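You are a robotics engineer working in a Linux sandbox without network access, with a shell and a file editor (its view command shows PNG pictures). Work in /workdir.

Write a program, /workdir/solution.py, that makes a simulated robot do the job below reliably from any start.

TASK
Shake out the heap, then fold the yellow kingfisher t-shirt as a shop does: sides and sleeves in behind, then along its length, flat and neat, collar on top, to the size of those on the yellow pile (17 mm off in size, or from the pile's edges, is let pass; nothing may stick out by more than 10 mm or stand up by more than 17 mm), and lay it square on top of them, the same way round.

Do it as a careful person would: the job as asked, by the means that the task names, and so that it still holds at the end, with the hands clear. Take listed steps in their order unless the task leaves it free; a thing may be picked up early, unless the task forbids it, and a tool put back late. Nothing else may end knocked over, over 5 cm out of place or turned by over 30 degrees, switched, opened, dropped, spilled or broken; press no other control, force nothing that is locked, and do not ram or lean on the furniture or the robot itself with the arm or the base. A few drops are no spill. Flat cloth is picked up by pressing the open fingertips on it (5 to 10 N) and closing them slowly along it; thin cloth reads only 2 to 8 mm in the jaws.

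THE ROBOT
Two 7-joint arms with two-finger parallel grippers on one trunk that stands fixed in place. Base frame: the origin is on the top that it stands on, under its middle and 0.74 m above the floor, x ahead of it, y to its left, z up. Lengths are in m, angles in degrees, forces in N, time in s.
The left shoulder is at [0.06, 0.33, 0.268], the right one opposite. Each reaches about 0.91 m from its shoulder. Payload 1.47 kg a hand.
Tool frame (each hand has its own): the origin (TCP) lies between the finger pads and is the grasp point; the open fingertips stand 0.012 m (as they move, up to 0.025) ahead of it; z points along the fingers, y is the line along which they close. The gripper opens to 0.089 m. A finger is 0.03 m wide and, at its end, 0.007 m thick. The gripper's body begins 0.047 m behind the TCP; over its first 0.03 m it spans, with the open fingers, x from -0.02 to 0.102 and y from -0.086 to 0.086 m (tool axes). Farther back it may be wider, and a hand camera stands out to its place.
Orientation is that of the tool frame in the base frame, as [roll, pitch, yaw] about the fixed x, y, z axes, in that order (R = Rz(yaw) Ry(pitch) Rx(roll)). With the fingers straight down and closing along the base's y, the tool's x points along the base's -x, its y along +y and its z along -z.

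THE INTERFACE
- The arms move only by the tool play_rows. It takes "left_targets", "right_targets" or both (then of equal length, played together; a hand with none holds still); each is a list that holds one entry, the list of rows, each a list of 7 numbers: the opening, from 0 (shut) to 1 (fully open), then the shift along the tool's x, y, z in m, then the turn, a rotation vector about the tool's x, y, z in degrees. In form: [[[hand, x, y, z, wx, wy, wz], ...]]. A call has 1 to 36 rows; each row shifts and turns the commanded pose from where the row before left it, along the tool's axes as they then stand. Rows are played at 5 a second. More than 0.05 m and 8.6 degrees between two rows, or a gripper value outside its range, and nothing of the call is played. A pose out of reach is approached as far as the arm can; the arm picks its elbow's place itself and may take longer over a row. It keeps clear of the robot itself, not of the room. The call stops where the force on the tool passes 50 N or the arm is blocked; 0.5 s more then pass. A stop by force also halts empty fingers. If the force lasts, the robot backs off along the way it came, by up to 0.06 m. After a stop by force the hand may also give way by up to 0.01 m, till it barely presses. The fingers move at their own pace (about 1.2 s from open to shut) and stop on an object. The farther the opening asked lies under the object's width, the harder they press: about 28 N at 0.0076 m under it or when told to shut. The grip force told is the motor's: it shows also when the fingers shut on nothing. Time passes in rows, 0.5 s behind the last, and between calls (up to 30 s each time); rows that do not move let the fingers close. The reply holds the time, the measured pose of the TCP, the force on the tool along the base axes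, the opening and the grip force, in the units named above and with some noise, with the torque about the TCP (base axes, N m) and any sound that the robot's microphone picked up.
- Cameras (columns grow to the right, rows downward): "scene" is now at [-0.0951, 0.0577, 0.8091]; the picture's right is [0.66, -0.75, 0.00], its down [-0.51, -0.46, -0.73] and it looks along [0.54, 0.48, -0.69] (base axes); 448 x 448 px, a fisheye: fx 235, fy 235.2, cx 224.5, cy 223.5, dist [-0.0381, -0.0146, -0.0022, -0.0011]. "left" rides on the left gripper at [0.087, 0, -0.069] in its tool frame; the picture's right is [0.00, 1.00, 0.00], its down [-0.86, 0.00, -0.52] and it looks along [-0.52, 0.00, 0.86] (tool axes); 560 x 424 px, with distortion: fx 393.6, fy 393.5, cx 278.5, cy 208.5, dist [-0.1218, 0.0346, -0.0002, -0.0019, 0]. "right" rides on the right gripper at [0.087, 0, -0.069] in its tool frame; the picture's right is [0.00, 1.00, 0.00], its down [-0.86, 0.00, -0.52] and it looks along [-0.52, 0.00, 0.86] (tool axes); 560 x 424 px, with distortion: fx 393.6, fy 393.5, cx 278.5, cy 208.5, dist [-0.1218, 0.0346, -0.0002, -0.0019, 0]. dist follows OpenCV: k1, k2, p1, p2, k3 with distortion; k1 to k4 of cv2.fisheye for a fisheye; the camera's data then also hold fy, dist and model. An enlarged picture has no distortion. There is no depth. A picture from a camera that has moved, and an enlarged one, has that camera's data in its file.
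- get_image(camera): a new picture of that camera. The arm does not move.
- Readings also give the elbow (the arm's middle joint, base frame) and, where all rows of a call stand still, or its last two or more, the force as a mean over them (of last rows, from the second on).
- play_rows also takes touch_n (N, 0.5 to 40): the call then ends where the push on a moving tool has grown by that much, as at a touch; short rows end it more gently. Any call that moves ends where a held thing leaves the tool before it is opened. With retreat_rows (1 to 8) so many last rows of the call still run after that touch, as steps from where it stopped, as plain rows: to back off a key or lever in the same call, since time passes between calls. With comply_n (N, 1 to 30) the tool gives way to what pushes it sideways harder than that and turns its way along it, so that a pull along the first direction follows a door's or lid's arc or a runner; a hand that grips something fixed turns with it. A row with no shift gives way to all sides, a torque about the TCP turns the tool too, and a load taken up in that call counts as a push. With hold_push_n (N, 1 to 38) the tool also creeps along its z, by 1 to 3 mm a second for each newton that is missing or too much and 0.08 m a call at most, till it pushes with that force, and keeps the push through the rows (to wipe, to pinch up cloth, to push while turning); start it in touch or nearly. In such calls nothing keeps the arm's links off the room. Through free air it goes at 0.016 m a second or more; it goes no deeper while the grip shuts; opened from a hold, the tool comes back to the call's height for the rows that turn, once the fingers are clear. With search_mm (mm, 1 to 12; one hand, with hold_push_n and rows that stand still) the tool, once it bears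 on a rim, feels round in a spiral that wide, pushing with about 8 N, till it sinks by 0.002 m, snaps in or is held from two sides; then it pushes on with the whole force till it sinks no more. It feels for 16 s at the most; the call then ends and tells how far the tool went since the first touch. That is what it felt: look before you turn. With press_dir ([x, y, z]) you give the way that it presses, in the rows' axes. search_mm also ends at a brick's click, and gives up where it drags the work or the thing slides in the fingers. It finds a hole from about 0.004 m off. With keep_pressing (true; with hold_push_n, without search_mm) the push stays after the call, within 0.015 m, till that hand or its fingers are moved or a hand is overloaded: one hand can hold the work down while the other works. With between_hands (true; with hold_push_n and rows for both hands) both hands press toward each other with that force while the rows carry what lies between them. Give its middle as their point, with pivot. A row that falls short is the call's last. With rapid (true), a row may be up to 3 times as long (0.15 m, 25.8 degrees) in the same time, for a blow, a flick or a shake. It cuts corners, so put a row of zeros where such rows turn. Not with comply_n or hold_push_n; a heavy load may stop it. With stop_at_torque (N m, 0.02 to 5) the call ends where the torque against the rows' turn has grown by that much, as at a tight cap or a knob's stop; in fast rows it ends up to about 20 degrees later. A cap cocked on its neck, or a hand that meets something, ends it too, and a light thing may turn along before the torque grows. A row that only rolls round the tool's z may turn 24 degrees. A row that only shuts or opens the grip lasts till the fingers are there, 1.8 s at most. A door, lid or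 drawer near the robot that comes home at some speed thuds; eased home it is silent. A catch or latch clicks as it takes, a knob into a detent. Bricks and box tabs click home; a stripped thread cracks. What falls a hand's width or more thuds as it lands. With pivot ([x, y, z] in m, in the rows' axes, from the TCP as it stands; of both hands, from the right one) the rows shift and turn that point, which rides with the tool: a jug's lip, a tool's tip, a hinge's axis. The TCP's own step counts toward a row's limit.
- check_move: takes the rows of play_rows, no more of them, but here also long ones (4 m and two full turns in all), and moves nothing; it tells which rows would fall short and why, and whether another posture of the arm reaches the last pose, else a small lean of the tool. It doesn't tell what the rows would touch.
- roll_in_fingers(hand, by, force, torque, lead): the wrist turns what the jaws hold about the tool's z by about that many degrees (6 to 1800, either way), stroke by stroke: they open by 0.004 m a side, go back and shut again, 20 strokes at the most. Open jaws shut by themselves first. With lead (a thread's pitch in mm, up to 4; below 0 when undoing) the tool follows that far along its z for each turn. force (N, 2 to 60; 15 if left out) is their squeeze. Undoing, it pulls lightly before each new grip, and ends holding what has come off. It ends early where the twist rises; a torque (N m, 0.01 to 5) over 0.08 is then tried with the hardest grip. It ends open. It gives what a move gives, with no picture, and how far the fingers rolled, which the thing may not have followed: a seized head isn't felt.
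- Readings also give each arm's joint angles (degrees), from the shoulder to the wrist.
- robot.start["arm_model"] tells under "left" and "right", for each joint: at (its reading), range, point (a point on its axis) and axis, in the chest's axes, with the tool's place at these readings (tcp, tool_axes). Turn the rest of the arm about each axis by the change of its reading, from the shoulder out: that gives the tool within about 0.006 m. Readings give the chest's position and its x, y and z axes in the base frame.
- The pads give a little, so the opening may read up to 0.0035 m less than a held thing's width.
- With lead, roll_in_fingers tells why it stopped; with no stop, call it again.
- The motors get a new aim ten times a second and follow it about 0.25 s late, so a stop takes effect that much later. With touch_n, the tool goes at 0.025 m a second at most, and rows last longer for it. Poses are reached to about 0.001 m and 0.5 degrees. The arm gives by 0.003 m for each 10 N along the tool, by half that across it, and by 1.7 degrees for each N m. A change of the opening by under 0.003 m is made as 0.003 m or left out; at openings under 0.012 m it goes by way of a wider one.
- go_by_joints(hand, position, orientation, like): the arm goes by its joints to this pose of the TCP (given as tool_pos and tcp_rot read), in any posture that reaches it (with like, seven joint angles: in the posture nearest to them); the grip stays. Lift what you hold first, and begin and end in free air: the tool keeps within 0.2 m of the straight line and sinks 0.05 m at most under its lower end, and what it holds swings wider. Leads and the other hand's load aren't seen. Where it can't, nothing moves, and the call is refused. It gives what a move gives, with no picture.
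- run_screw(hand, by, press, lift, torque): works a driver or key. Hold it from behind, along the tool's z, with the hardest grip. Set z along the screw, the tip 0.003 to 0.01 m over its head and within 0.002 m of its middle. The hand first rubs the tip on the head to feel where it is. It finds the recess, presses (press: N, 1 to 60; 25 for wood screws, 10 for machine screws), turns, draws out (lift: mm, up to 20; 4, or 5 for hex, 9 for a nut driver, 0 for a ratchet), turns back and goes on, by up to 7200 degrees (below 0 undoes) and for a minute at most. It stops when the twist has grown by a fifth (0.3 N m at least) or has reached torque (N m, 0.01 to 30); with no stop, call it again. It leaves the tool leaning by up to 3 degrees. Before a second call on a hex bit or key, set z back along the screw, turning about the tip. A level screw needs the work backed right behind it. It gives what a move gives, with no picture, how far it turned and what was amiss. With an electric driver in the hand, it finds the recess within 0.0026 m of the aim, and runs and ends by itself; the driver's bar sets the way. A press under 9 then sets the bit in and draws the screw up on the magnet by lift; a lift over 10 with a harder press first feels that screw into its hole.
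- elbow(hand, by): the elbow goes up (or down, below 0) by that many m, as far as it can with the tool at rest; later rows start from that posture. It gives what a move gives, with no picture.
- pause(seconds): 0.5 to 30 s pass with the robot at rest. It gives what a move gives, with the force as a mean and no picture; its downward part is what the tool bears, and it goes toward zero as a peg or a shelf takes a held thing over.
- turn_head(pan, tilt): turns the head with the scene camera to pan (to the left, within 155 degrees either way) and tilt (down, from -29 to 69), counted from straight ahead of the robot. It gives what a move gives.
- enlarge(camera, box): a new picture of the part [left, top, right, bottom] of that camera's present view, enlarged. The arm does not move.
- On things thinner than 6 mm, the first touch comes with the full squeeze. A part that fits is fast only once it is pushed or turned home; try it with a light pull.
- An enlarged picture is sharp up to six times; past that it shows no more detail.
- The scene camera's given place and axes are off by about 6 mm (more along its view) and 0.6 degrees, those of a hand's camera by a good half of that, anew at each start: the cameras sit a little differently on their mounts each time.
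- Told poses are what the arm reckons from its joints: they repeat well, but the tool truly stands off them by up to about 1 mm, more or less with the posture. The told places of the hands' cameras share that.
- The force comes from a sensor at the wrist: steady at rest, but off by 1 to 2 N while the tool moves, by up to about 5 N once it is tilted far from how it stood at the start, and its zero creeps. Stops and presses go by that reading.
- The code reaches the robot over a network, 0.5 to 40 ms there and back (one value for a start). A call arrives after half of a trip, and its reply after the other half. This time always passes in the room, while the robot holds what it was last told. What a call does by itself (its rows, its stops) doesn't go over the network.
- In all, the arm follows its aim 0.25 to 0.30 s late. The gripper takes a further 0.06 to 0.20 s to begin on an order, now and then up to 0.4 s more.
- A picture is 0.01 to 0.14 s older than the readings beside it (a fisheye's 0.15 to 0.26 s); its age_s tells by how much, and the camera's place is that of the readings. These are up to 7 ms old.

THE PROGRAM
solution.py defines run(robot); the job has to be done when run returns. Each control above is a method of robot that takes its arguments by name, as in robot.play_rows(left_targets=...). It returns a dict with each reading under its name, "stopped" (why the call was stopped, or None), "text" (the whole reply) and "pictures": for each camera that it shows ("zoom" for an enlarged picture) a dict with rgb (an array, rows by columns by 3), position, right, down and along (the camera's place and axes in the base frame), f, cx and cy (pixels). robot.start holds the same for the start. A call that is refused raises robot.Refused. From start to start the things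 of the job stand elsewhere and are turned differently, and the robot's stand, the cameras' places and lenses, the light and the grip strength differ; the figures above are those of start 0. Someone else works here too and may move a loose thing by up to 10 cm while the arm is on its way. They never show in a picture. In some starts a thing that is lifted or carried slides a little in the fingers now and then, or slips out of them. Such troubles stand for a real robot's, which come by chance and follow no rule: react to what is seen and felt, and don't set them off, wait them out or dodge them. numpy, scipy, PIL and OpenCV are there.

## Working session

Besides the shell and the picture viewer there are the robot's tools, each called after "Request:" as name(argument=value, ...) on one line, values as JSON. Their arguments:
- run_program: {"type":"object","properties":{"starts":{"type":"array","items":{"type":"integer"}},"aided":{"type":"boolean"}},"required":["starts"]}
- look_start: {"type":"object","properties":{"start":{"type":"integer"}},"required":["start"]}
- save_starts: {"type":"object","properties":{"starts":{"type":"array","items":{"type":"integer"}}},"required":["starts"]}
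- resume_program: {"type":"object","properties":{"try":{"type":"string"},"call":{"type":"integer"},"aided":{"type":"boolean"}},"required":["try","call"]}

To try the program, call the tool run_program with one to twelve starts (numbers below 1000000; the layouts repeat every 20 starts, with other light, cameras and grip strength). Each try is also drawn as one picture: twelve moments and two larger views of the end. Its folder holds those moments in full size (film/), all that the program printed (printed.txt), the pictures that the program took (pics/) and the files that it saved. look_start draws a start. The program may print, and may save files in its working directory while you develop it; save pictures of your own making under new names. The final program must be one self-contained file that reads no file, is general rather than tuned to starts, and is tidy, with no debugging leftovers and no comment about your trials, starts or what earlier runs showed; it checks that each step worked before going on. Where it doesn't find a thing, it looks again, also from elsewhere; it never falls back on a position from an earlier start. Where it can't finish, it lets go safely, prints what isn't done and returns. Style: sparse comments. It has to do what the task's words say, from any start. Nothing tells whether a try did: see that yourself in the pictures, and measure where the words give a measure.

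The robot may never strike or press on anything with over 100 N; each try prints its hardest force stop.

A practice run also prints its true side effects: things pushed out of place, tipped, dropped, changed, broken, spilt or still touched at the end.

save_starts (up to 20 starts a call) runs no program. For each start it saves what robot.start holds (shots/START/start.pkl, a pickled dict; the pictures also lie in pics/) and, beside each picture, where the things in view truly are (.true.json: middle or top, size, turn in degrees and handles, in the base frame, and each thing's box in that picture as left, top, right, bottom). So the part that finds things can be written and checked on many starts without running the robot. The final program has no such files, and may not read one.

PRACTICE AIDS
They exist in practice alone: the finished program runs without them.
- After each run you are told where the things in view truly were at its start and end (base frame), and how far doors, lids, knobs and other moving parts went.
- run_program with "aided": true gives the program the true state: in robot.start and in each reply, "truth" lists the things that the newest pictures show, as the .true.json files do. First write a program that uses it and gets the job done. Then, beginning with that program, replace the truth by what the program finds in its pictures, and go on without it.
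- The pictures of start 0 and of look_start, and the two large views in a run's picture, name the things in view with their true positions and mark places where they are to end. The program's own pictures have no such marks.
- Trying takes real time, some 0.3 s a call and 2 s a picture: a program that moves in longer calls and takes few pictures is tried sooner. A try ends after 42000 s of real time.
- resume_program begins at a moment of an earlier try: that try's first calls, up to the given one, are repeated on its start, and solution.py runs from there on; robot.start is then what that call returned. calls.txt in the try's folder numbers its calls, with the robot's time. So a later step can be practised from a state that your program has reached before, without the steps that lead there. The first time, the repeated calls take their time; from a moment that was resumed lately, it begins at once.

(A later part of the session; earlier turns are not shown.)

```bash
cd /workdir && cat dev/base.py dev/arm.py dev/stage.py
```

```text
import collections
import contextlib
import copy
import itertools
import math
import numpy as np
import cv2
from scipy import ndimage
from scipy.optimize import least_squares
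from scipy.spatial import cKDTree
from scipy.spatial.transform import Rotation as Rot

HANDS = ("left", "right")
SIDE = {"left": 1, "right": -1}
SHOULDER = {"left": np.array([0.06, 0.33]), "right": np.array([0.06, -0.33])}
WALL_X = -0.115
TIP = 0.025
FULL = 0.0887
EYE = np.array([0.087, 0, -0.069])
EYE_AXES = np.array([[0, 1, 0], [-0.856, 0, -0.517], [-0.517, 0, 0.856]])
DOWN = np.diag([-1.0, 1.0, -1.0])
HEM_HALF = 0.158
OTHER = {"left": "right", "right": "left"}
JAW = 0.03
MIDDLE_Y = -0.012
CUFF_SLACK, HEM_SLACK = 0.004, -0.002
SKEW = 18
RETRIES = 8
BOARD_RIM = 0.052
LOOKOUTS = [(0.35, 0.41), (0.35, 0.65), (0.38, -0.2), (0.36, 0.1)]
OUTWARD = [(0.26, 0.47, -20), (0.25, 0.38, -20), (0.38, 0.26, -10), (0.53, 0.19, 0), (0.49, 0.12, 0), (0.45, 0.04, 0)]
INWARD = [(0.58, 0.42, 10), (0.58, 0.3, 10), (0.4, 0.2, -10), (0.23, 0.2, -28), (0.25, 0.04, -25)]
ASIDE = [(-0.13, 0.46, 40), (-0.12, 0.33, 28), (-0.05, 0.2, 15), (0.05, 0.09, 5), (0.13, 0.042, 0)]
SLEEVE_PATS = [(0.099, 0.022), (0.134, 0.022), (0.169, 0.022), (0.119, 0.067), (0.154, 0.067), (0.189, 0.067), (0.139, 0.112), (0.174, 0.112)]
UP, YAW = np.eye(7)[2:4]


class Upset(Exception):
    """A step did not go as it should have."""


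class Unreachable(Upset):
    """No posture of the arms suits a move."""


class Hitch(Upset):
    """An upset that may have left the shirt as it was."""


class Stopped(Hitch):
    """A move ended early."""


def rz(deg):
    return Rot.from_euler("z", deg, degrees=True).as_matrix()


def about(axis, deg):
    axis = np.asarray(axis, float)
    return Rot.from_rotvec(axis / np.linalg.norm(axis) * math.radians(deg)).as_matrix()


def frame(yaw, lean_x=0.0, lean_y=0.0):
    """Tool axes: fingers down and turned by yaw, then swung toward +x and +y by the leans."""
    return Rot.from_rotvec([lean_y, -lean_x, 0], degrees=True).as_matrix() @ rz(yaw) @ DOWN


def unit(deg):
    return np.array([math.cos(math.radians(deg)), math.sin(math.radians(deg))])


def heading(v):
    return math.degrees(math.atan2(v[1], v[0]))


def lean_of(r):
    z = r[:, 2]
    return z[:2] / max(np.hypot(z[0], z[1]), 1e-9) * math.degrees(math.acos(np.clip(-z[2], -1, 1)))


def yaw_of(r, lean):
    return heading(-((frame(0, *lean) @ DOWN).T @ r[:, 0]))


def nearest(angle, to, period=360.0):
    return angle + period * round((to - angle) / period)


class Cam:
    def __init__(self, pic, name, opening=0.0):
        self.name = name
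        self.rgb = np.asarray(pic["rgb"])
        self.pos = np.array(pic["position"], float)
        u, _, vt = np.linalg.svd(np.array([pic["right"], pic["down"], pic["along"]], float))
        self.R = u @ vt
        self.f = np.array([pic["f"], pic.get("fy", pic["f"])], float)
        self.c = np.array([pic["cx"], pic["cy"]], float)
        self.model = pic.get("model")
        self.dist = np.array(pic.get("dist", [0] * 5), float)
        self.clear = np.ones(self.rgb.shape[:2], np.uint8)
        if name != "scene":
            self.hide_fingers(opening)

    def hide_fingers(self, opening):
        tip = TIP - 0.013 * (opening / FULL) ** 3 + 0.003
        for s in (1, -1):
            box = [[x, s * (opening / 2 + y), z] for x in (-0.03, 0.017)
                   for y, z in ((-0.003, tip), (0.011, tip), (-0.003, -0.035), (0.035, -0.02), (0.045, -0.035))]
            px = self.project(self.pos + (np.array(box) - EYE) @ EYE_AXES.T @ self.R)
            cv2.fillConvexPoly(self.clear, cv2.convexHull(px.round().astype(np.int32)), 0)

    def corrected(self, fix):
        """fix: shift (m) and turn (rad) of the mount, in camera axes for a hand and base axes for the head."""
        axes = np.eye(3) if self.name == "scene" else self.R.T
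        cam = copy.copy(self)
        cam.pos = self.pos + axes @ fix[:3]
        cam.R = self.R @ Rot.from_rotvec(axes @ fix[3:]).as_matrix().T
        return cam

    def project(self, pts):
        q = (np.asarray(pts, float) - self.pos) @ self.R.T
        k = self.dist
        z = np.maximum(q[..., 2], 1e-6)
        x, y = q[..., 0] / z, q[..., 1] / z
        r2 = x * x + y * y
        if self.model == "fisheye":
            r = np.sqrt(r2) + 1e-12
            t = np.arctan(r)
            s = t * (1 + k[0] * t**2 + k[1] * t**4 + k[2] * t**6 + k[3] * t**8) / r
            u, v = x * s, y * s
        else:
            r2 = np.minimum(r2, 2.0)
            s = 1 + k[0] * r2 + k[1] * r2**2 + k[4] * r2**3
            u = x * s + 2 * k[2] * x * y + k[3] * (r2 + 2 * x * x)
            v = y * s + k[2] * (r2 + 2 * y * y) + 2 * k[3] * x * y
        return np.stack([u, v], -1) * self.f + self.c

    def rays(self, px):
        px = np.asarray(px, float).reshape(-1, 1, 2)
        K = np.array([[self.f[0], 0, self.c[0]], [0, self.f[1], self.c[1]], [0, 0, 1]])
        if self.model == "fisheye":
            n = cv2.fisheye.undistortPoints(px, K, self.dist[:4])
        else:
            n = cv2.undistortPointsIter(px, K, self.dist, None, None, (3, 20, 1e-9))
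        d = np.c_[n.reshape(-1, 2), np.ones(len(px))] @ self.R
        return d / np.linalg.norm(d, axis=1, keepdims=True)

    def on_plane(self, px, z=0.0):
        d = self.rays(px)
        return self.pos + d * ((z - self.pos[2]) / d[:, 2])[:, None]


class Bot:
    """A hand's pose is [x, y, z, yaw, lean_x, lean_y, grip]; its yaw runs on without wrapping."""

    def __init__(self, robot):
        self.robot = robot
        self.last = dict(robot.start)
        chest = np.array(self.last["chest position"], float)
        self.arms = {h: Arm(h, self.last.get("arm_model", MODEL)[h], chest) for h in HANDS}
        self.grip, self.aim, self.head = {}, {}, None
        self.twists, self.shunned = dict.fromkeys(HANDS, np.inf), []
        self.fix = {name: np.zeros(6) for name in ("scene", *HANDS)}
        for h in HANDS:
            g = self.opening(h) / FULL
            self.grip[h] = min(g, 1.0) if g > 0.2 else 0.0

    def pos(self, h):
        return np.array(self.last[h + "_tool_pos"], float)

    def rot(self, h):
        return Rot.from_euler("xyz", self.last[h + "_tcp_rot"], degrees=True).as_matrix()

    def force(self, h):
        return np.array(self.last[h + "_ft_force"], float)

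    def opening(self, h):
        return float(self.last[h + "_opening"])

    def pose(self, h):
        """Where the hand is; while it is pushed off its aim, that aim."""
        aim = self.aim.get(h)
        if aim is not None and np.linalg.norm(self.force(h)) > 2 and np.linalg.norm(aim[:3] - self.pos(h)) < 0.01:
            return aim.copy()
        p, r = self.pos(h), self.rot(h)
        lean = lean_of(r)
        mid = heading(p[:2] - SHOULDER[h]) + 180 + SIDE[h] * self.last[h + "_joint angles"][6]
        return np.array([*p, nearest(yaw_of(r, lean), mid), *lean, self.grip[h]])

    def take(self, reply):
        self.last.update(reply)
        return reply

    def play(self, paths, **opts):
        """paths: hand -> poses, one a row."""
        n = max(map(len, paths.values()))
        paths = {h: [self.pose(h), *p] + [p[-1]] * (n - len(p)) for h, p in paths.items()}
        for h, path in paths.items():
            elbow = self.arms[h].follow(np.array([self.last[h + "_joint angles"]]), path, [0])[1][0, :, Arm.ELBOW, 0]
            if elbow.min() < min(WALL_X - 0.01, elbow[0] - 0.003):
                log("ELBOW", h, elbow.round(3))
                raise Upset("the elbow would come too near the wall")
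        for i in range(0, n, 36):
            args = {}
            for h, path in paths.items():
                rows = []
                for a, b in zip(path[i:i + 36], path[i + 1:i + 37]):
                    r = frame(*a[3:6])
                    turn = Rot.from_matrix(r.T @ frame(*b[3:6])).as_rotvec(degrees=True)
                    rows.append([float(v) for v in (np.clip(b[6], 0, 1), *r.T @ (b[:3] - a[:3]), *turn)])
                args[h + "_targets"] = [rows]
                self.grip[h], self.aim[h] = rows[-1][0], np.array(b)
            reply = self.take(self.robot.play_rows(**args, **opts))
            short = max(np.linalg.norm(self.aim[h][:3] - self.pos(h)) for h in paths)
            if short > 0.008 and not reply["stopped"]: log("SHORT", round(short, 3), [l for l in reply["text"].split("\n") if "reach" in l])  #DBG
            if reply["stopped"] or short > 0.025:
                self.aim = {}
                if "blocked" in (reply["stopped"] or "blocked"):
                    self.shunned.append(dict(self.twists))
                log("STOPPED", reply["text"])
                raise Stopped(f"a move ended early ({reply['stopped'] or 'it fell short'})")

    def route(self, goals, step=0.048, turn=8.2, start=None):
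        """Rows through the goals (hand -> pose or list of poses; nan keeps a value), the hands in step."""
        goals = {h: np.atleast_2d(np.array(g, float)) for h, g in goals.items()}
        now = start or {h: self.pose(h) for h in goals}
        paths = {h: [] for h in goals}
        for k in range(max(map(len, goals.values()))):
            nxt, n = {}, 1
            for h, g in goals.items():
                g = g[min(k, len(g) - 1)]
                nxt[h] = np.where(np.isnan(g), now[h], g)
                d = nxt[h] - now[h]
                swing = math.hypot(abs(d[3]) + 0.3 * np.hypot(d[4], d[5]) * (abs(d[3]) > 5), np.hypot(d[4], d[5]))
                n = max(n, math.ceil(np.linalg.norm(d[:3]) / step), math.ceil(swing / turn))
            for h in goals:
                paths[h] += [now[h] + (nxt[h] - now[h]) * t / n for t in range(1, n + 1)]
            now = nxt
        return paths

    def go(self, goals, step=0.048, turn=8.2, wait=0, **opts):
        paths = self.route(goals, step, turn)
        self.play({h: p + [p[-1]] * wait for h, p in paths.items()}, **opts)

    def jump(self, h, pose, q):
        angles = Rot.from_matrix(frame(*pose[3:6])).as_euler("xyz", degrees=True)
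        return self.take(self.robot.go_by_joints(hand=h, position=pose[:3].tolist(), orientation=angles.tolist(),
                                                 like=np.asarray(q, float).tolist()))

    def plan(self, goals, flips=(0, 180)):
        goals = {h: np.array(g, float) for h, g in goals.items()}
        rows = self.route(goals, 0.04, 10, start={h: g[0] for h, g in goals.items()})
        rows = {h: [goals[h][0]] + r for h, r in rows.items()}
        return choose_postures(self.arms, rows, flips, self.shunned)

    def jumps(self, places):
        """places: hand -> pose and posture. Each arm goes by its joints as soon as the other is out of its way."""
        todo = list(places) * 2
        while todo:
            h = todo.pop(0)
            try:
                self.jump(h, *places[h])
                todo = [k for k in todo if k != h]
            except self.robot.Refused as why:
                log("REFUSED", h, why)
                if h not in todo:
                    self.go({h: places[h][0]})

    def stage(self, goals, flips=(0, 180)):
        """Goes to the first of the goals in postures that suit them all; gives the turn to add to their yaws."""
        choice, room = self.plan(goals, flips)
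        log("stage room %.3f" % room, {h: (q.round().tolist(), t) for h, (q, t) in choice.items()})
        if room < -0.02:
            raise Unreachable("the shirt lies out of the arms' reach")
        self.twists = {h: choice[h][0][2] if h in choice else np.inf for h in HANDS}
        self.jumps({h: (goals[h][0] + YAW * turn, q) for h, (q, turn) in choice.items()})
        return {h: 180 * round((self.pose(h)[3] - goals[h][0][3]) / 180) for h in goals}

    def park(self, hands=HANDS):
        rest = {h: P([0.40, 0.47 * SIDE[h]], 0.3, 180, (0, 0)) for h in hands}
        away = [h for h in hands if np.linalg.norm(self.pos(h) - rest[h][:3]) > 0.02]
        away.sort(key=lambda h: -SIDE[h] * self.pos(h)[1])
        self.jumps({h: (rest[h], [-22, -20, 0, 125, 0, 75, -22]) for h in away})

    def look(self, name):
        pic = self.robot.get_image(camera=name)["pictures"][name]
        return Cam(pic, name, self.opening(name) if name in HANDS else 0).corrected(self.fix[name])

    def zoom(self, points):
        """The head camera's enlarged picture of these places."""
        px = self.head.corrected(self.fix["scene"]).project(points)
        full = min(self.head.rgb.shape[:2])
        size = np.clip(np.ptp(px, axis=0).max() + 16, full / 5, full)
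        corner = np.clip((px.min(0) + px.max(0) - size) / 2, 0, full - size)
        box = [int(c) for c in (*corner, *corner + size)]
        return Cam(self.robot.enlarge(camera="scene", box=box)["pictures"]["zoom"], "scene").corrected(self.fix["scene"])


def P(xy=(np.nan, np.nan), z=np.nan, yaw=np.nan, lean=(np.nan, np.nan), grip=np.nan):
    return np.array([xy[0], xy[1], z, yaw, lean[0], lean[1], grip], float)


class Arm:
    """Kinematics of one arm, for many postures at once."""

    # Balls that stand for the shoulder's side lobe, the upper arm, the forearm, the hand and its camera.
    RADII = np.array([.05, .04, .07, .07, .06, .06, .06, .055, .05, .05, .05, .05, .05, .05, .05, .045, .03, .025])
    ELBOW, HAND = 5, 10

    def __init__(self, hand, model, chest):
        self.hand = hand
        self.at = np.array(model["at"], float)
        self.range = np.array(model["range"], float)
        self.point = np.array(model["point"], float) + chest
        self.axis = np.array(model["axis"], float)
        self.axis /= np.linalg.norm(self.axis, axis=1, keepdims=True)
        self.tcp = np.array(model["tcp"], float) + chest
        self.tool = np.array(model["tool_axes"], float).T

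    def forward(self, q):
        n = len(q)
        turns = Rot.from_rotvec((np.radians(q - self.at)[..., None] * self.axis).reshape(-1, 3))
        turns = turns.as_matrix().reshape(n, 7, 3, 3)
        r, t = np.tile(np.eye(3), (n, 1, 1)), np.zeros((n, 3))
        points, axes = [], []
        for i in range(7):
            points.append(r @ self.point[i] + t)
            axes.append(r @ self.axis[i])
            r = r @ turns[:, i]
            t = points[-1] - r @ self.point[i]
        return r @ self.tcp + t, r @ self.tool, np.stack(points, 1), np.stack(axes, 1)

    def toward(self, q, pos, rot, steps, free=1.0):
        for _ in range(steps):
            p, r, points, axes = self.forward(q)
            err = np.c_[pos - p, Rot.from_matrix(rot @ r.transpose(0, 2, 1)).as_rotvec()]
            jt = np.concatenate([np.cross(axes, p[:, None] - points), axes], 2) * np.reshape(free, (-1, 1))
            dq = (jt @ np.linalg.solve(jt.transpose(0, 2, 1) @ jt + 1e-5 * np.eye(6), err[..., None]))[..., 0]
            q = q + np.degrees(dq / np.maximum(1, np.abs(dq).max(1, keepdims=True) / 0.3))
        return q, np.linalg.norm(err[:, :3], axis=1) + 0.2 * np.linalg.norm(err[:, 3:], axis=1)

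    def postures(self, pose, yaws, twists):
        s, az = SIDE[self.hand], heading(pose[:2] - SHOULDER[self.hand])
        q = np.array([[-s * az - t, -10, t, 125, 0, 60, s * (y - az - 180)] for y, t in zip(yaws, twists)])
        rot = np.array([frame(y, *pose[4:6]) for y in yaws])
        return self.toward(q, pose[:3], rot, 25, [1, 1, 0, 1, 1, 1, 1])[0]

    def balls(self, q):
        p, r, j, axes = self.forward(q)
        z = r[:, :, 2]
        upper = [j[:, 1] + t * (j[:, 3] - j[:, 1]) for t in (0, .33, .66, 1)]
        lobe = [c + .03 * axes[:, 1] for c in upper[:2]]
        fore = [j[:, 3] + t * (j[:, 5] - j[:, 3]) for t in (.25, .5, .75, 1)]
        hand = [p - d * z for d in (.27, .23, .19, .15, .11, .07, .02)]
        return np.stack(lobe + upper + fore + hand + [p + r @ [.087, 0, -.069]], 1)

    def follow(self, q, rows, flips):
        """Least room (m) that each posture has left along the rows, and where its links pass."""
        room, track = np.full(len(q), 1.0), []
        spin = np.array([rz(-f) for f in flips])
        for row in rows:
            q, miss = self.toward(q, row[:3], frame(*row[3:6]) @ spin, 3)
            c = self.balls(q)
            joints = np.minimum(q - self.range[:, 0], self.range[:, 1] - q).min(1)
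            base = (np.linalg.norm(c[..., :2] - SHOULDER[self.hand], axis=2) - self.RADII)[:, self.HAND:] - 0.07
            room = np.min([
                room, 0.1 - 10 * miss, 0.002 * (joints - 4), 0.003 * (q[:, 3] - 22), 0.003 * (np.abs(q[:, 5]) - 6),
                c[:, self.ELBOW, 0] - WALL_X, c[:, self.ELBOW, 2] - 0.3, c[:, -1, 2] - 0.02, base.min(1),
                (np.linalg.norm(c[..., :2], axis=2) - self.RADII).min(1) - 0.04], 0)
            track.append(c)
        return room, np.stack(track, 1)


def choose_postures(arms, rows, flips, shunned):
    """Start posture and half turn of the wrist for each hand that leave most room along the rows."""
    options = {}
    for h, path in rows.items():
        mid = heading(path[0][:2] - SHOULDER[h]) + 180
        turns = sorted({nearest(path[0][3] + f, mid) - path[0][3] for f in flips})
        turn, twist = np.array([(f, t) for f in turns for t in (-50, -25, 0, 25, 50, 75)], float).T
        q = arms[h].postures(path[0], path[0][3] + turn, twist)
        room, track = arms[h].follow(q, path, turn)
        cost = 1e-4 * np.abs(twist - 10) + 3e-5 * np.abs(q[:, 6]) + sum(0.015 * (np.abs(twist - t[h]) < 13) for t in shunned)
        options[h] = (q, turn, room, track, cost)
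    if len(rows) == 1:
        (h, (q, turn, room, _, cost)), = options.items()
        i = int(np.argmax(np.minimum(room, 0.04) - cost))
        return {h: (q[i], turn[i])}, room[i]
    a, b = options["left"], options["right"]
    gaps = np.array([np.linalg.norm(track[None, :, :, None] - b[3][:, :, None], axis=-1).min(1) for track in a[3]])
    gaps -= Arm.RADII[:, None] + Arm.RADII
    fore = slice(Arm.ELBOW, Arm.HAND)
    links = np.minimum(gaps[:, :, fore].min((2, 3)), gaps[..., fore].min((2, 3)))
    rooms = np.array(np.broadcast_arrays(a[2][:, None], b[2][None], gaps.min((2, 3))))
    score = np.minimum(rooms.min(0), 0.03) + 0.5 * (np.minimum(rooms, 0.04).sum(0) + np.minimum(links, 0.065)) - a[4][:, None] - b[4][None]
    i, j = np.unravel_index(np.argmax(score), score.shape)
    log("   rooms", rooms[:, i, j].round(3), "links", links[i, j].round(3))
    return {"left": (a[0][i], a[1][i]), "right": (b[0][j], b[1][j])}, rooms[:, i, j].min()
```

```bash
cd /workdir && cat dev/see.py; cat dev/mk.sh dev/sum.sh dev/edit.py dev/mont.py
```

```text
CELL = 0.001
CORNER = np.array([0.0, -0.5])
CELLS = (700, 1200)
GRID = np.stack(np.indices(CELLS), -1) * CELL + CORNER


def plan_view(cam, image, z=0.0):
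    """The image as it would look from straight above if all lay at height z, and where it is known."""
    coarse = np.stack(np.indices((CELLS[0] // 10 + 1, CELLS[1] // 10 + 1)), -1) * 10 * CELL + CORNER
    uv = cam.project(np.dstack([coarse, np.full(coarse.shape[:2], z)])).astype(np.float32)
    at = (np.indices(CELLS) / 10).astype(np.float32)
    uv = np.dstack([ndimage.map_coordinates(uv[..., k], at, order=1) for k in (0, 1)])
    flat, known = (cv2.remap(a.astype(np.float32), uv, None, cv2.INTER_LINEAR) for a in (image, cam.clear))
    return flat, known > 0.99


def table_texture(cam):
    rgb, known = plan_view(cam, cam.rgb)
    soft = cv2.GaussianBlur(rgb, (0, 0), 2) + 4
    tint = soft / soft.sum(2, keepdims=True)
    near = known & (GRID[..., 0] < 0.5)
    yellow = yellowness(soft)
    plain = near & (yellow < np.median(yellow[near]))
    bare = known & (np.linalg.norm(tint - np.median(tint[plain], 0), axis=2) < 0.06)
    grey = np.log(rgb.mean(2) + 8)
    detail = cv2.GaussianBlur(grey, (0, 0), 1.5) - cv2.GaussianBlur(grey, (0, 0), 7)
    return detail * bare, ndimage.minimum_filter(bare, 65)


def matches(a, b, half=24, reach=24):
    """Places where two cameras show the same patch of the table."""
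    (da, good_a), (db, good_b) = a, b
    out = []
    for i in range(60, 540, 25):
        for j in range(60, CELLS[1] - 60, 25):
            if not (good_a[i, j] and good_b[i, j]):
                continue
            wide = half + reach
            score = cv2.matchTemplate(db[i - wide:i + wide + 1, j - wide:j + wide + 1],
                                      da[i - half:i + half + 1, j - half:j + half + 1], cv2.TM_CCOEFF_NORMED)
            k, m = np.unravel_index(np.argmax(score), score.shape)
            if score[k, m] < 0.6 or not (0 < k < 2 * reach and 0 < m < 2 * reach):
                continue
            fine = [0.5 * (s[0] - s[2]) / (s[0] - 2 * s[1] + s[2] - 1e-9) for s in (score[k - 1:k + 2, m], score[k, m - 1:m + 2])]
            out.append([GRID[i, j], GRID[i, j] + (np.array([k, m]) - reach + fine) * CELL])
    return np.array(out).reshape(-1, 2, 2)


def calibrate(cams):
    """Corrections of the camera mounts that make all views of the table agree."""
    names = ("scene", *HANDS)
    textures = [table_texture(c) for c in cams]
    pairs = []
    for i, j in zip(*np.triu_indices(len(cams), 1)):
        found = matches(textures[i], textures[j]) if cams[j].name != "scene" else []
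        if len(found):
            pairs.append([(cams[k], np.c_[found[:, n], np.zeros(len(found))] - cams[k].pos) for n, k in enumerate((i, j))])
    spread = np.outer([1, 0.6, 0.6], [0.006] * 3 + [0.01] * 3)

    def landing(cam, rays, fixes):
        true = cam.corrected(fixes[names.index(cam.name)])
        d = rays @ cam.R.T @ true.R
        return true.pos[:2] - d[:, :2] * (true.pos[2] / d[:, 2:])

    def misfit(x):
        fixes = x.reshape(3, 6) * spread
        return np.concatenate([x] + [(landing(*a, fixes) - landing(*b, fixes)).ravel() / 0.001 for a, b in pairs])

    x = least_squares(misfit, np.zeros(18), loss="soft_l1").x
    fit = least_squares(misfit, x, loss="cauchy")
    log("calibration", len(fit.fun) // 2, "median mm", np.median(np.abs(fit.fun[18:])).round(2), fit.x.round(1))
    return dict(zip(names, fit.x.reshape(3, 6) * spread))


def yellowness(rgb):
    r, g, b = np.moveaxis(np.asarray(rgb, np.float32), -1, 0)
    return (np.minimum(r, g) - b) / (np.maximum(r, g) + 6)


def yellow(cam):
    """Above 0 where the picture shows the shirts' colour, in light, in shade or in glare."""
    r, g, b = np.moveaxis(cv2.GaussianBlur(cam.rgb.astype(np.float32), (0, 0), 0.6), -1, 0)
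    depth = g - b - 0.6 * np.abs(r - g)
    purity = depth / (g + 6)
    sure = (purity > 0.42) & (depth > 35)
    usual, tone = (np.percentile(depth[sure], 70), np.median(purity[sure])) if sure.sum() > 200 else (150, 0.55)
    lit = np.minimum(depth / usual - 0.5, np.maximum(purity - tone + 0.22, (g - 200) / 100))
    shaded = np.minimum(purity - np.clip(tone - 0.14, 0.36, 0.46), depth / usual - 0.35)
    glare = np.min([g - 230, g - b - 30, 0.35 * (g - b) - (r - g)], 0) / 100 - (cam.name != "scene")
    return np.max([lit, shaded, glare], 0)


def print_share(cam, outline3, tail=False):
    """How much of what lies within these points shows the bird's blue, or just the teal of its tail."""
    inside = np.zeros(cam.rgb.shape[:2], np.uint8)
    cv2.fillConvexPoly(inside, cv2.convexHull(cam.project(outline3).round().astype(np.int32)), 1)
    r, g, b = cv2.GaussianBlur(cam.rgb.astype(np.float32), (0, 0), 1)[inside > 0].T
    if tail:
        return np.mean((r < 0.6 * g) & (b > 0.75 * g) & (b < 1.12 * g) & (g > 45))
    return np.mean((b > 1.3 * r) & (b > g) & (b > 60))


def blobs(mask, least=0.004):
    """Outlines of the mask's parts in m, the largest first."""
    mask = cv2.morphologyEx(mask.astype(np.uint8), cv2.MORPH_OPEN, np.ones((3, 3), np.uint8))
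    mask = cv2.morphologyEx(mask, cv2.MORPH_CLOSE, cv2.getStructuringElement(cv2.MORPH_ELLIPSE, (9, 9)))
    found = cv2.findContours(mask, cv2.RETR_EXTERNAL, cv2.CHAIN_APPROX_NONE)[0]
    found = sorted((c for c in found if cv2.contourArea(c) * CELL**2 > least), key=cv2.contourArea, reverse=True)
    return [c[:, 0, ::-1] * CELL + CORNER for c in found]


def cells(points):
    return tuple(np.round((points - CORNER) / CELL).astype(int).T)


def filled(outline, grow=0.0):
    mask = np.zeros(CELLS, np.uint8)
    pts = np.round((outline - CORNER) / CELL).astype(np.int32)[:, ::-1].copy()
    cv2.fillPoly(mask, [pts], 1)
    if grow:
        cv2.polylines(mask, [pts], True, int(grow > 0), int(2 * abs(grow) / CELL))
    return mask > 0


def hull(points):
    corners = cv2.convexHull(points.astype(np.float32))[:, 0]
    return np.vstack([np.linspace(a, b, int(np.linalg.norm(b - a) / CELL) + 1, endpoint=False)
                      for a, b in zip(corners, np.roll(corners, -1, 0))])


def raised(points, z):
    return np.c_[points, np.full(len(points), z)]


def cloth_mask(cam, z):
    score, known = plan_view(cam, yellow(cam), z)
    return (score > 0) & known


def on_board(cam, outline, z):
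    rgb, known = plan_view(cam, cam.rgb, z)
    ring = rgb[filled(outline, 0.015) & ~filled(outline, 0.005) & known]
    return len(ring) > 0 and np.mean(ring[:, 0] > 0.97 * ring[:, 1]) > 0.5


def bare_share(cam, region, z):
    """How much of the region shows a colour other than the shirts'."""
    rgb, known = plan_view(cam, cam.rgb, z)
    bare = ~cloth_mask(cam, z) & (np.ptp(rgb, axis=2) > 0.15 * rgb.max(2)) & (rgb.max(2) > 45)
    return (bare & region & known).sum() / max((region & known).sum(), 1)


def same_shape(a, b):
    """Whether two outlines differ by little more than a shift and a turn."""
    a, b = (o - GRID[filled(o)].mean(0) for o in (a, b))
    turned = [Frame((0, 0), angle).of(a) for angle in range(-30, 31, 2)]
    return min(max(cKDTree(p).query(q)[0].max() for p, q in ((t, b), (b, t))) for t in turned) < 0.018


def height_of(top, other, outline, z):
    """Height at which two cameras agree best on what the first shows inside the outline."""
    px = top.project(raised(GRID[filled(outline, -0.015)][::7], z))
    tints = [cv2.GaussianBlur(yellowness(c.rgb), (0, 0), 1) for c in (top, other)]

    def sample(k, at):
        return ndimage.map_coordinates(tints[k], at.T[::-1], order=1, mode="nearest")

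    heights = np.arange(0.0, 0.15, 0.001)
    fits = [np.corrcoef(sample(0, px), sample(1, other.project(top.on_plane(px, h))))[0, 1] for h in heights]
    log("height", heights[np.argmax(fits)], max(fits))
    return heights[np.argmax(fits)]


class Frame:
    """Axes on the table: u along the angle, v to its left."""

    def __init__(self, origin, angle):
        self.origin, self.angle = np.array(origin, float), angle
        self.U, self.V = unit(angle), unit(angle + 90)

    def at(self, u, v):
        return self.origin + u * self.U + v * self.V

    def of(self, xy):
        return (np.asarray(xy) - self.origin) @ np.array([self.U, self.V]).T


def edge_line(uv, side, low, high):
    """Slope and offset of the outline's left (1) or right (-1) edge between two values of u."""
    stations = np.arange(low, high, 0.004)
    rim = [(u, side * (side * uv[np.abs(uv[:, 0] - u) < 0.002, 1]).max(initial=-1)) for u in stations]
    u, v = np.array(rim).T
    keep = np.abs(v) < 1
    if keep.sum() < 4:
        raise Upset("the shirt does not have the expected outline")
    for _ in range(3):
        line = np.polyfit(u[keep], v[keep], 1)
        off = np.abs(np.polyval(line, u) - v)
        keep = off <= max(0.0015, np.percentile(off, 70))
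    return line


def folded_shirt(outline):
    """Middle and axis (from the collar to the fold), length and width of a folded shirt seen from above."""
    middle, (a, b), angle = cv2.minAreaRect(outline.astype(np.float32))
    f = Frame(middle, angle + 90 * (b > a))
    u = f.of(GRID[filled(outline)])[:, 0]
    f = Frame(middle, f.angle + 180 * ((u < u.min() + 0.02).sum() > (u > u.max() - 0.02).sum()))
    uv = f.of(outline)
    slopes = [edge_line(uv, s, -0.075, 0.085)[0] for s in (1, -1)] + [-edge_line(uv[:, ::-1], 1, -0.07, 0.07)[0]]
    f = Frame(middle, nearest(f.angle + math.degrees(np.median(slopes)), 0))
    uv = f.of(outline)
    left, right = (edge_line(uv, s, -0.075, 0.085)[1] for s in (1, -1))
    fold, tips = edge_line(uv[:, ::-1], 1, -0.07, 0.07)[1], uv[:, 0].min()
    return Frame(f.at((fold + tips) / 2, (left + right) / 2), f.angle), fold - tips, left - right


def edge_at(uv, side, u, reach=0.01):
    return np.polyval(edge_line(uv, side, u - reach, u + reach + 1e-6), u)


def corners_of(outline, reach=25, widest=128):
    """Indices of the outline's outward corners."""
    back, ahead = (np.roll(outline, k, 0) - outline for k in (reach, -reach))
    turn = back[:, 0] * ahead[:, 1] - back[:, 1] * ahead[:, 0]
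    angle = np.degrees(np.arctan2(np.abs(turn), (back * ahead).sum(1)))
    angle[~filled(outline)[cells(outline + (back + ahead) / 3)]] = 180
    angle += 1e-6 * np.arange(len(angle))
    return np.flatnonzero((angle < widest) & (angle == ndimage.minimum_filter1d(angle, 2 * reach, mode="wrap")))


def find_hem(outline):
    """Frame at the middle of a straight edge as long as the hem, with u into the cloth, and half its length."""
    inside = GRID[filled(outline)][::5]
    best, found = 0.26, None
    for a, b in itertools.permutations(outline[np.union1d(corners_of(outline), corners_of(outline, 45))], 2):
        half = np.linalg.norm(a - b) / 2
        if not 0.85 < half / HEM_HALF < 1.08:
            continue
        f = Frame((a + b) / 2, heading(a - b) - 90)
        u, v = f.of(inside).T
        band = (u > 0) & (u < 0.07) & (np.abs(v) < half)
        stray = (u < 0.07) & (np.abs(v) < half + 0.08) & ~band
        misfit = abs(1 - (band.sum() - stray.sum()) * 5 * CELL**2 / (0.14 * half)) + abs(1 - half / HEM_HALF)
        if misfit < best:
            best, found = misfit, (f, half)
    log("hem misfit", round(best, 2))
    return found


def body_of(outline, upto):
    """Frame at the middle of the near edge, along the sides as far as u = upto; the width and the length."""
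    f = Frame((outline[:, 0].min(), outline[:, 1].mean()), 0)
    for _ in range(3):
        left, right = (edge_line(f.of(outline), s, 0.025, upto) for s in (1, -1))
        f = Frame(f.at(0, (left[1] + right[1]) / 2), f.angle + math.degrees(math.atan((left[0] + right[0]) / 2)))
        width = np.polyval(left - right, upto / 2)
        f = Frame(f.at(edge_at(f.of(outline)[:, ::-1], -1, 0, 0.4 * width), 0), f.angle)
    return f, width, f.of(outline)[:, 0].max()


def far_ends(outline, clearance, kept):
    """Two corners for the left and the right hand, each with the heading into the cloth: those farthest apart,
    or else the corner at the place `kept` and the one that hung lowest, which lies farthest ahead or behind."""
    points = outline[::3]
    worth = np.zeros(len(points))
    worth[corners_of(outline, 15, 135) // 3] = 0.03
    worth[corners_of(outline, 25, 115) // 3] = 0.07
    worth = ndimage.maximum_filter1d(worth, 7, mode="wrap") - (points[:, 0] > 0.535) - (points[:, 0] < 0.12)
    worth -= clearance(points) < 0.025
    left, right = (worth - (np.linalg.norm(points - SHOULDER[h], axis=1) < 0.25) for h in HANDS)
    apart = points[:, None] - points
    score = np.linalg.norm(apart, axis=2)
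    if kept is not None:
        pair = np.abs(points[:, :1] - kept[0]) - np.linalg.norm(points - kept, axis=1)
        score = np.maximum(pair, pair.T) - (score < 0.17)
    score += left[:, None] + right - (apart @ unit(80) < 0)
    inside = GRID[filled(outline)]
    ends = points[list(np.unravel_index(np.argmax(score), score.shape))]
    return [(p, heading(inside[np.linalg.norm(inside - p, axis=1) < 0.035].mean(0) - p)) for p in ends]
#!/bin/sh
cd /workdir; cat dev/base.py dev/arm.py dev/stage.py dev/see.py dev/job.py dev/dbg.py "$@" > solution.py; python3 -m py_compile solution.py
#!/bin/sh
# short log
for d in "$@"; do echo "=== $d"; grep -v "^STATE" $d/log.txt | grep -vE "^    [lr] |rooms|^stage room 0.(0[1-9]|1|00[4-9])|^    T|^(left|right)_|chest|head pan|joints allow|## (pressed|shut|survey|patted|drawn|half|folded|collar|laid|lifted|released|end)|^calib|^ *-?[0-9.]+ .*\]$|^height|^\[\{|^held|^hem now|^before crease|misfit 0.3|^wood scene 0.[01]|^clearance 0.[1-9]|## felt" | sed -E 's/ real=[0-9]+//; s/\{.left.: \(\[.*//' | uniq | cut -c1-230; done
class Ed:
    def __init__(s,p): s.p='/workdir/dev/'+p; s.s=open(s.p).read()
    def rep(s,a,b):
        assert s.s.count(a)==1,(a,s.s.count(a)); s.s=s.s.replace(a,b); return s
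    def all(s,a,b):
        assert a in s.s,a; s.s=s.s.replace(a,b); return s
    def cut(s,a,b,new):
        i=s.s.index(a); j=s.s.index(b,i) if b else len(s.s); s.s=s.s[:i]+new+s.s[j:]; return s
    def __enter__(s): return s
    def __exit__(s,t,*a):
        if t is None: open(s.p,'w').write(s.s)
import sys, cv2, numpy as np, glob, os
def mont(files, out, cols=3, w=560, h=424):
    ims=[]
    for f in files:
        im=cv2.imread(f) if isinstance(f,str) else f
        s=min(w/im.shape[1],h/im.shape[0]); im=cv2.resize(im,None,fx=s,fy=s,interpolation=cv2.INTER_AREA if s<1 else cv2.INTER_CUBIC)
        c=np.zeros((h,w,3),np.uint8); c[:im.shape[0],:im.shape[1]]=im[:h,:w]
        if isinstance(f,str):
            p=f.split('/'); lab=(p[-3][-11:]+' ' if len(p)>2 and p[-2] in('pics','film') else (p[-2][-11:]+' ' if len(p)>1 else ''))+p[-1][:-4]
            cv2.putText(c,lab,(3,13),0,0.42,(0,0,0),3); cv2.putText(c,lab,(3,13),0,0.42,(255,255,255),1)
        ims.append(c)
    while len(ims)%cols: ims.append(np.zeros((h,w,3),np.uint8))
    cv2.imwrite(out,np.vstack([np.hstack(ims[i:i+cols]) for i in range(0,len(ims),cols)]),[cv2.IMWRITE_JPEG_QUALITY,90])
if __name__=="__main__":
    cols,w,h=map(int,sys.argv[1:4]); mont(sys.argv[4:],'/workdir/tmp/m.jpg',cols,w,h)
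```

```bash
cd /workdir && ls runs/040_start302/pics | sed -n '170,200p' | tr '\n' ' '; P=runs/040_start302/pics; python3 dev/mont.py 3 560 424 $P/177_*.png $P/185_*.png $P/186_*.png $P/190_*.png $P/191_*.png $P/193_*.png; grep -n "before stack" -A60 runs/040_start302/log.txt | grep -v STATE | head -70 | cut -c1-220
```

```text
278_scene.png 279_zoom.json 279_zoom.png 281_left.json 281_left.png 286_zoom.json 286_zoom.png 288_left.json 288_left.png 289_right.json 289_right.png 295_zoom.json 295_zoom.png 301_scene.json 301_scene.png 302_zoom.json 302_zoom.png 304_left.json 304_left.png 309_zoom.json 309_zoom.png 311_left.json 311_left.png 312_right.json 312_right.png 319_zoom.json 319_zoom.png 325_scene.json 325_scene.png 326_zoom.json 326_zoom.png 210-stage room 0.093 {'left': ([-35.0, -19.0, 0.0, 112.0, 16.0, 99.0, -125.0], (0.0))}
211-stage room 0.081 {'left': ([-17.0, -29.0, 0.0, 121.0, 19.0, 94.0, -107.0], (0.0))}
212-height 0.048 0.8806812584194293
213-pile [0.3664 0.4002] 5.0 [0.2194 0.1796 0.048 ]
214-wood scene 0.033
215-## survey t=263.6 real=1167 
216-    l [0.4004, 0.4694, 0.2999] [180.0, -0.0, 0.0] F [0.4, -0.1, 0.4] op 0.0319 0.0 elb 0.006 
217-    r [0.4001, -0.4693, 0.2992] [180.0, -0.0, -0.0] F [0.3, 0.4, 0.3] op 0.0143 0.1 elb 0.0051 
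218-    T [[0.271, -0.051, 0.011], [0.254, -0.006, 0.012], [0.362, -0.083, 0.012], [0.353, -0.048, 0.016]] neck [0.221, -0.023, 0.007] open 0.28 top 0.039
219-stage room 0.100 {'left': ([40.0, -20.0, 0.0, 118.0, 16.0, 70.0, -54.0], (0.0))}
220-package [ 0.3304 -0.0462] -5.0 0.1881 0.229
221-   rooms [0.017 0.004 0.046] links 0.065
222-stage room 0.004 {'left': ([81.0, -29.0, -25.0, 156.0, -15.0, 52.0, 135.0], (180.0)), 'right': ([53.0, -37.0, 0.0, 163.0, 0.0, 54.0, 130.0], (-180.0))}
223-## pressed t=280.6 real=1194 
224-    l [0.2399, 0.0366, 0.0283] [247.0, 7.0, -3.0] F [0.2, 0.1, 3.0] op 0.0465 0.6 elb 0.088 
225-    r [0.2268, -0.1119, 0.0278] [103.0, 8.0, 2.0] F [0.5, 0.0, 1.6] op 0.0468 0.5 elb 0.04 
226-    T [[0.271, -0.051, 0.01], [0.253, -0.005, 0.011], [0.361, -0.083, 0.012], [0.352, -0.048, 0.016]] neck [0.219, -0.022, 0.011] open 0.28 top 0.036
227-## still closing t=283.1 real=1238 
228-    l [0.2586, 0.0271, 0.0303] [247.0, 11.0, -5.0] F [-1.6, 0.4, 11.5] op 0.0039 21.6 elb 0.0929 
229-    r [0.2476, -0.1057, 0.0283] [103.0, 12.0, 3.0] F [-3.4, -1.3, 16.0] op 0.0048 6.3 elb 0.0459 
230-    T [[0.272, -0.05, 0.01], [0.251, -0.007, 0.007], [0.36, -0.083, 0.012], [0.351, -0.048, 0.016]] neck [0.231, -0.029, 0.022] open 0.26 top 0.037
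231-## still closing t=284.3 real=1262 
232-    l [0.2587, 0.027, 0.0303] [247.0, 11.0, -5.0] F [-1.5, 0.6, 11.9] op 0.0039 21.5 elb 0.0929 
233-    r [0.2478, -0.1058, 0.0285] [103.0, 12.0, 3.0] F [-2.9, 0.0, 12.8] op 0.0048 6.0 elb 0.046 
234-    T [[0.272, -0.05, 0.01], [0.251, -0.007, 0.007], [0.36, -0.083, 0.012], [0.351, -0.048, 0.015]] neck [0.231, -0.029, 0.022] open 0.26 top 0.037
235-## shut t=285.4 real=1285 
236-    l [0.2587, 0.027, 0.0303] [247.0, 11.0, -5.0] F [-1.8, 0.6, 11.8] op 0.0039 21.8 elb 0.0929 [72.9, 2.0, -18.2, 158.2, -32.0, 10.7, 152.8]
237-    r [0.2475, -0.1065, 0.029] [103.0, 12.0, 3.0] F [-1.4, 1.1, 7.6] op 0.0045 5.3 elb 0.046 [26.2, -10.2, 24.8, 172.0, -21.0, 8.2, 148.6]
238-    T [[0.272, -0.05, 0.01], [0.251, -0.007, 0.007], [0.36, -0.083, 0.012], [0.351, -0.048, 0.015]] neck [0.231, -0.029, 0.022] open 0.26 top 0.037
239-## lifted t=288.8 real=1331 
240-    l [0.449, 0.0186, 0.2996] [264.0, 3.0, -19.0] F [-0.1, 0.3, 0.4] op 0.0036 21.9 elb 0.097 
241-    r [0.4361, -0.1306, 0.2994] [86.0, 6.0, 17.0] F [0.8, 0.6, 0.3] op 0.0036 2.8 elb 0.0291 
242-    T [[0.288, -0.046, 0.011], [0.26, 0.001, 0.014], [0.4, -0.054, 0.129], [0.406, -0.079, 0.143]] neck [0.437, -0.042, 0.296] open 0.25 top 0.309
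243-UPSET in stack the fingers did not catch all layers
244-## upset t=288.8 real=1331 
245-    l [0.449, 0.0186, 0.2996] [264.0, 3.0, -19.0] F [-0.1, 0.3, 0.4] op 0.0036 21.9 elb 0.097 [84.1, -10.0, -47.6, 117.1, 6.7, 56.1, 117.2]
246-    r [0.4361, -0.1306, 0.2994] [86.0, 6.0, 17.0] F [0.8, 0.6, 0.3] op 0.0036 2.8 elb 0.0291 [45.9, -21.9, -21.2, 130.0, 6.1, 57.4, 116.7]
247-    T [[0.288, -0.046, 0.011], [0.26, 0.001, 0.014], [0.4, -0.054, 0.129], [0.406, -0.079, 0.143]] neck [0.437, -0.042, 0.296] open 0.25 top 0.309
248-wood scene 0.033
249-## survey t=303.1 real=1407 
250-    l [0.3999, 0.4705, 0.2998] [180.0, 0.0, -0.0] F [0.1, 0.1, 0.1] op 0.0316 0.1 elb 0.0041 
251-    r [0.4004, -0.47, 0.3006] [180.0, 0.0, -0.0] F [0.1, 0.9, 0.2] op 0.0316 0.1 elb 0.0049 
252-    T [[0.291, -0.047, 0.009], [0.265, 0.004, 0.011], [0.401, -0.04, 0.005], [0.382, -0.111, 0.016]] neck [0.225, -0.025, 0.003] open 0.31 top 0.045
254-wood scene 0.034
255-## survey t=303.1 real=1409 
256-    l [0.3999, 0.4705, 0.2998] [180.0, 0.0, -0.0] F [0.1, 0.1, 0.1] op 0.0316 0.1 elb 0.0041 
257-    r [0.4004, -0.47, 0.3006] [180.0, 0.0, -0.0] F [0.1, 0.9, 0.2] op 0.0316 0.1 elb 0.0049 
258-    T [[0.291, -0.047, 0.009], [0.265, 0.004, 0.011], [0.401, -0.04, 0.005], [0.382, -0.111, 0.016]] neck [0.225, -0.025, 0.003] open 0.31 top 0.045
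259-flat? [ 0.2237 -0.028 ] -7.6 0.2089 0.2356 0.1033
260-hem misfit 0.26
261-stage room 0.100 {'left': ([38.0, -19.0, 0.0, 117.0, 17.0, 70.0, -56.0], (0.0))}
262-   rooms [0.037 0.02  0.113] links 0.113
263-stage room 0.020 {'left': ([35.0, 8.0, 0.0, 121.0, -0.0, 51.0, -18.0], (0.0)), 'right': ([82.0, -31.0, -25.0, 157.0, -16.0, 53.0, -31.0], (179.99999999999997))}
264-## pressed t=316.7 real=1433 
265-    l [0.456, 0.0493, 0.0295] [126.0, -6.0, -5.0] F [-0.7, 0.8, 4.8] op 0.0319 1.0 elb 0.2011 
266-    r [0.2186, -0.0775, 0.0272] [281.0, 8.0, 2.0] F [0.7, -1.4, 4.1] op 0.0316 0.1 elb 0.0792 
267-    T [[0.292, -0.046, 0.009], [0.265, 0.004, 0.012], [0.401, -0.04, 0.005], [0.382, -0.111, 0.016]] neck [0.228, -0.023, 0.003] open 0.31 top 0.044
268-## shut t=319.1 real=1466 
269-    l [0.4454, 0.0414, 0.0297] [126.0, -10.0, -7.0] F [1.0, 1.1, 5.6] op 0.002 3.3 elb 0.2031 [27.2, 23.4, 6.1, 122.0, 14.0, 39.5, -32.1]
--
909-stage room 0.093 {'left': ([-35.0, -19.0, 0.0, 112.0, 16.0, 99.0, -124.0], (0.0))}
910-stage room 0.081 {'left': ([-17.0, -29.0, 0.0, 121.0, 19.0, 94.0, -107.0], (0.0))}
911-height 0.048 0.8712171139523782
912-pile [0.3663 0.4001] 4.9 [0.2193 0.1794 0.048 ]
913-wood scene 0.034
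914-## survey t=1113.3 real=5529 
915-    l [0.4, 0.4706, 0.2994] [180.0, -0.0, 0.0] F [0.3, 0.2, -0.1] op 0.03 0.0 elb 0.006 
916-    r [0.4, -0.4704, 0.2997] [180.0, -0.0, -0.0] F [0.0, 0.7, 1.2] op 0.0143 0.0 elb 0.0051 
917-    T [[0.249, -0.045, 0.007], [0.25, 0.0, 0.016], [0.317, -0.085, 0.012], [0.322, 0.03, 0.018]] neck [0.233, -0.014, 0.019] open 0.26 top 0.033
918-stage room 0.100 {'left': ([37.0, -22.0, 0.0, 119.0, 17.0, 71.0, -56.0], (0.0))}
```

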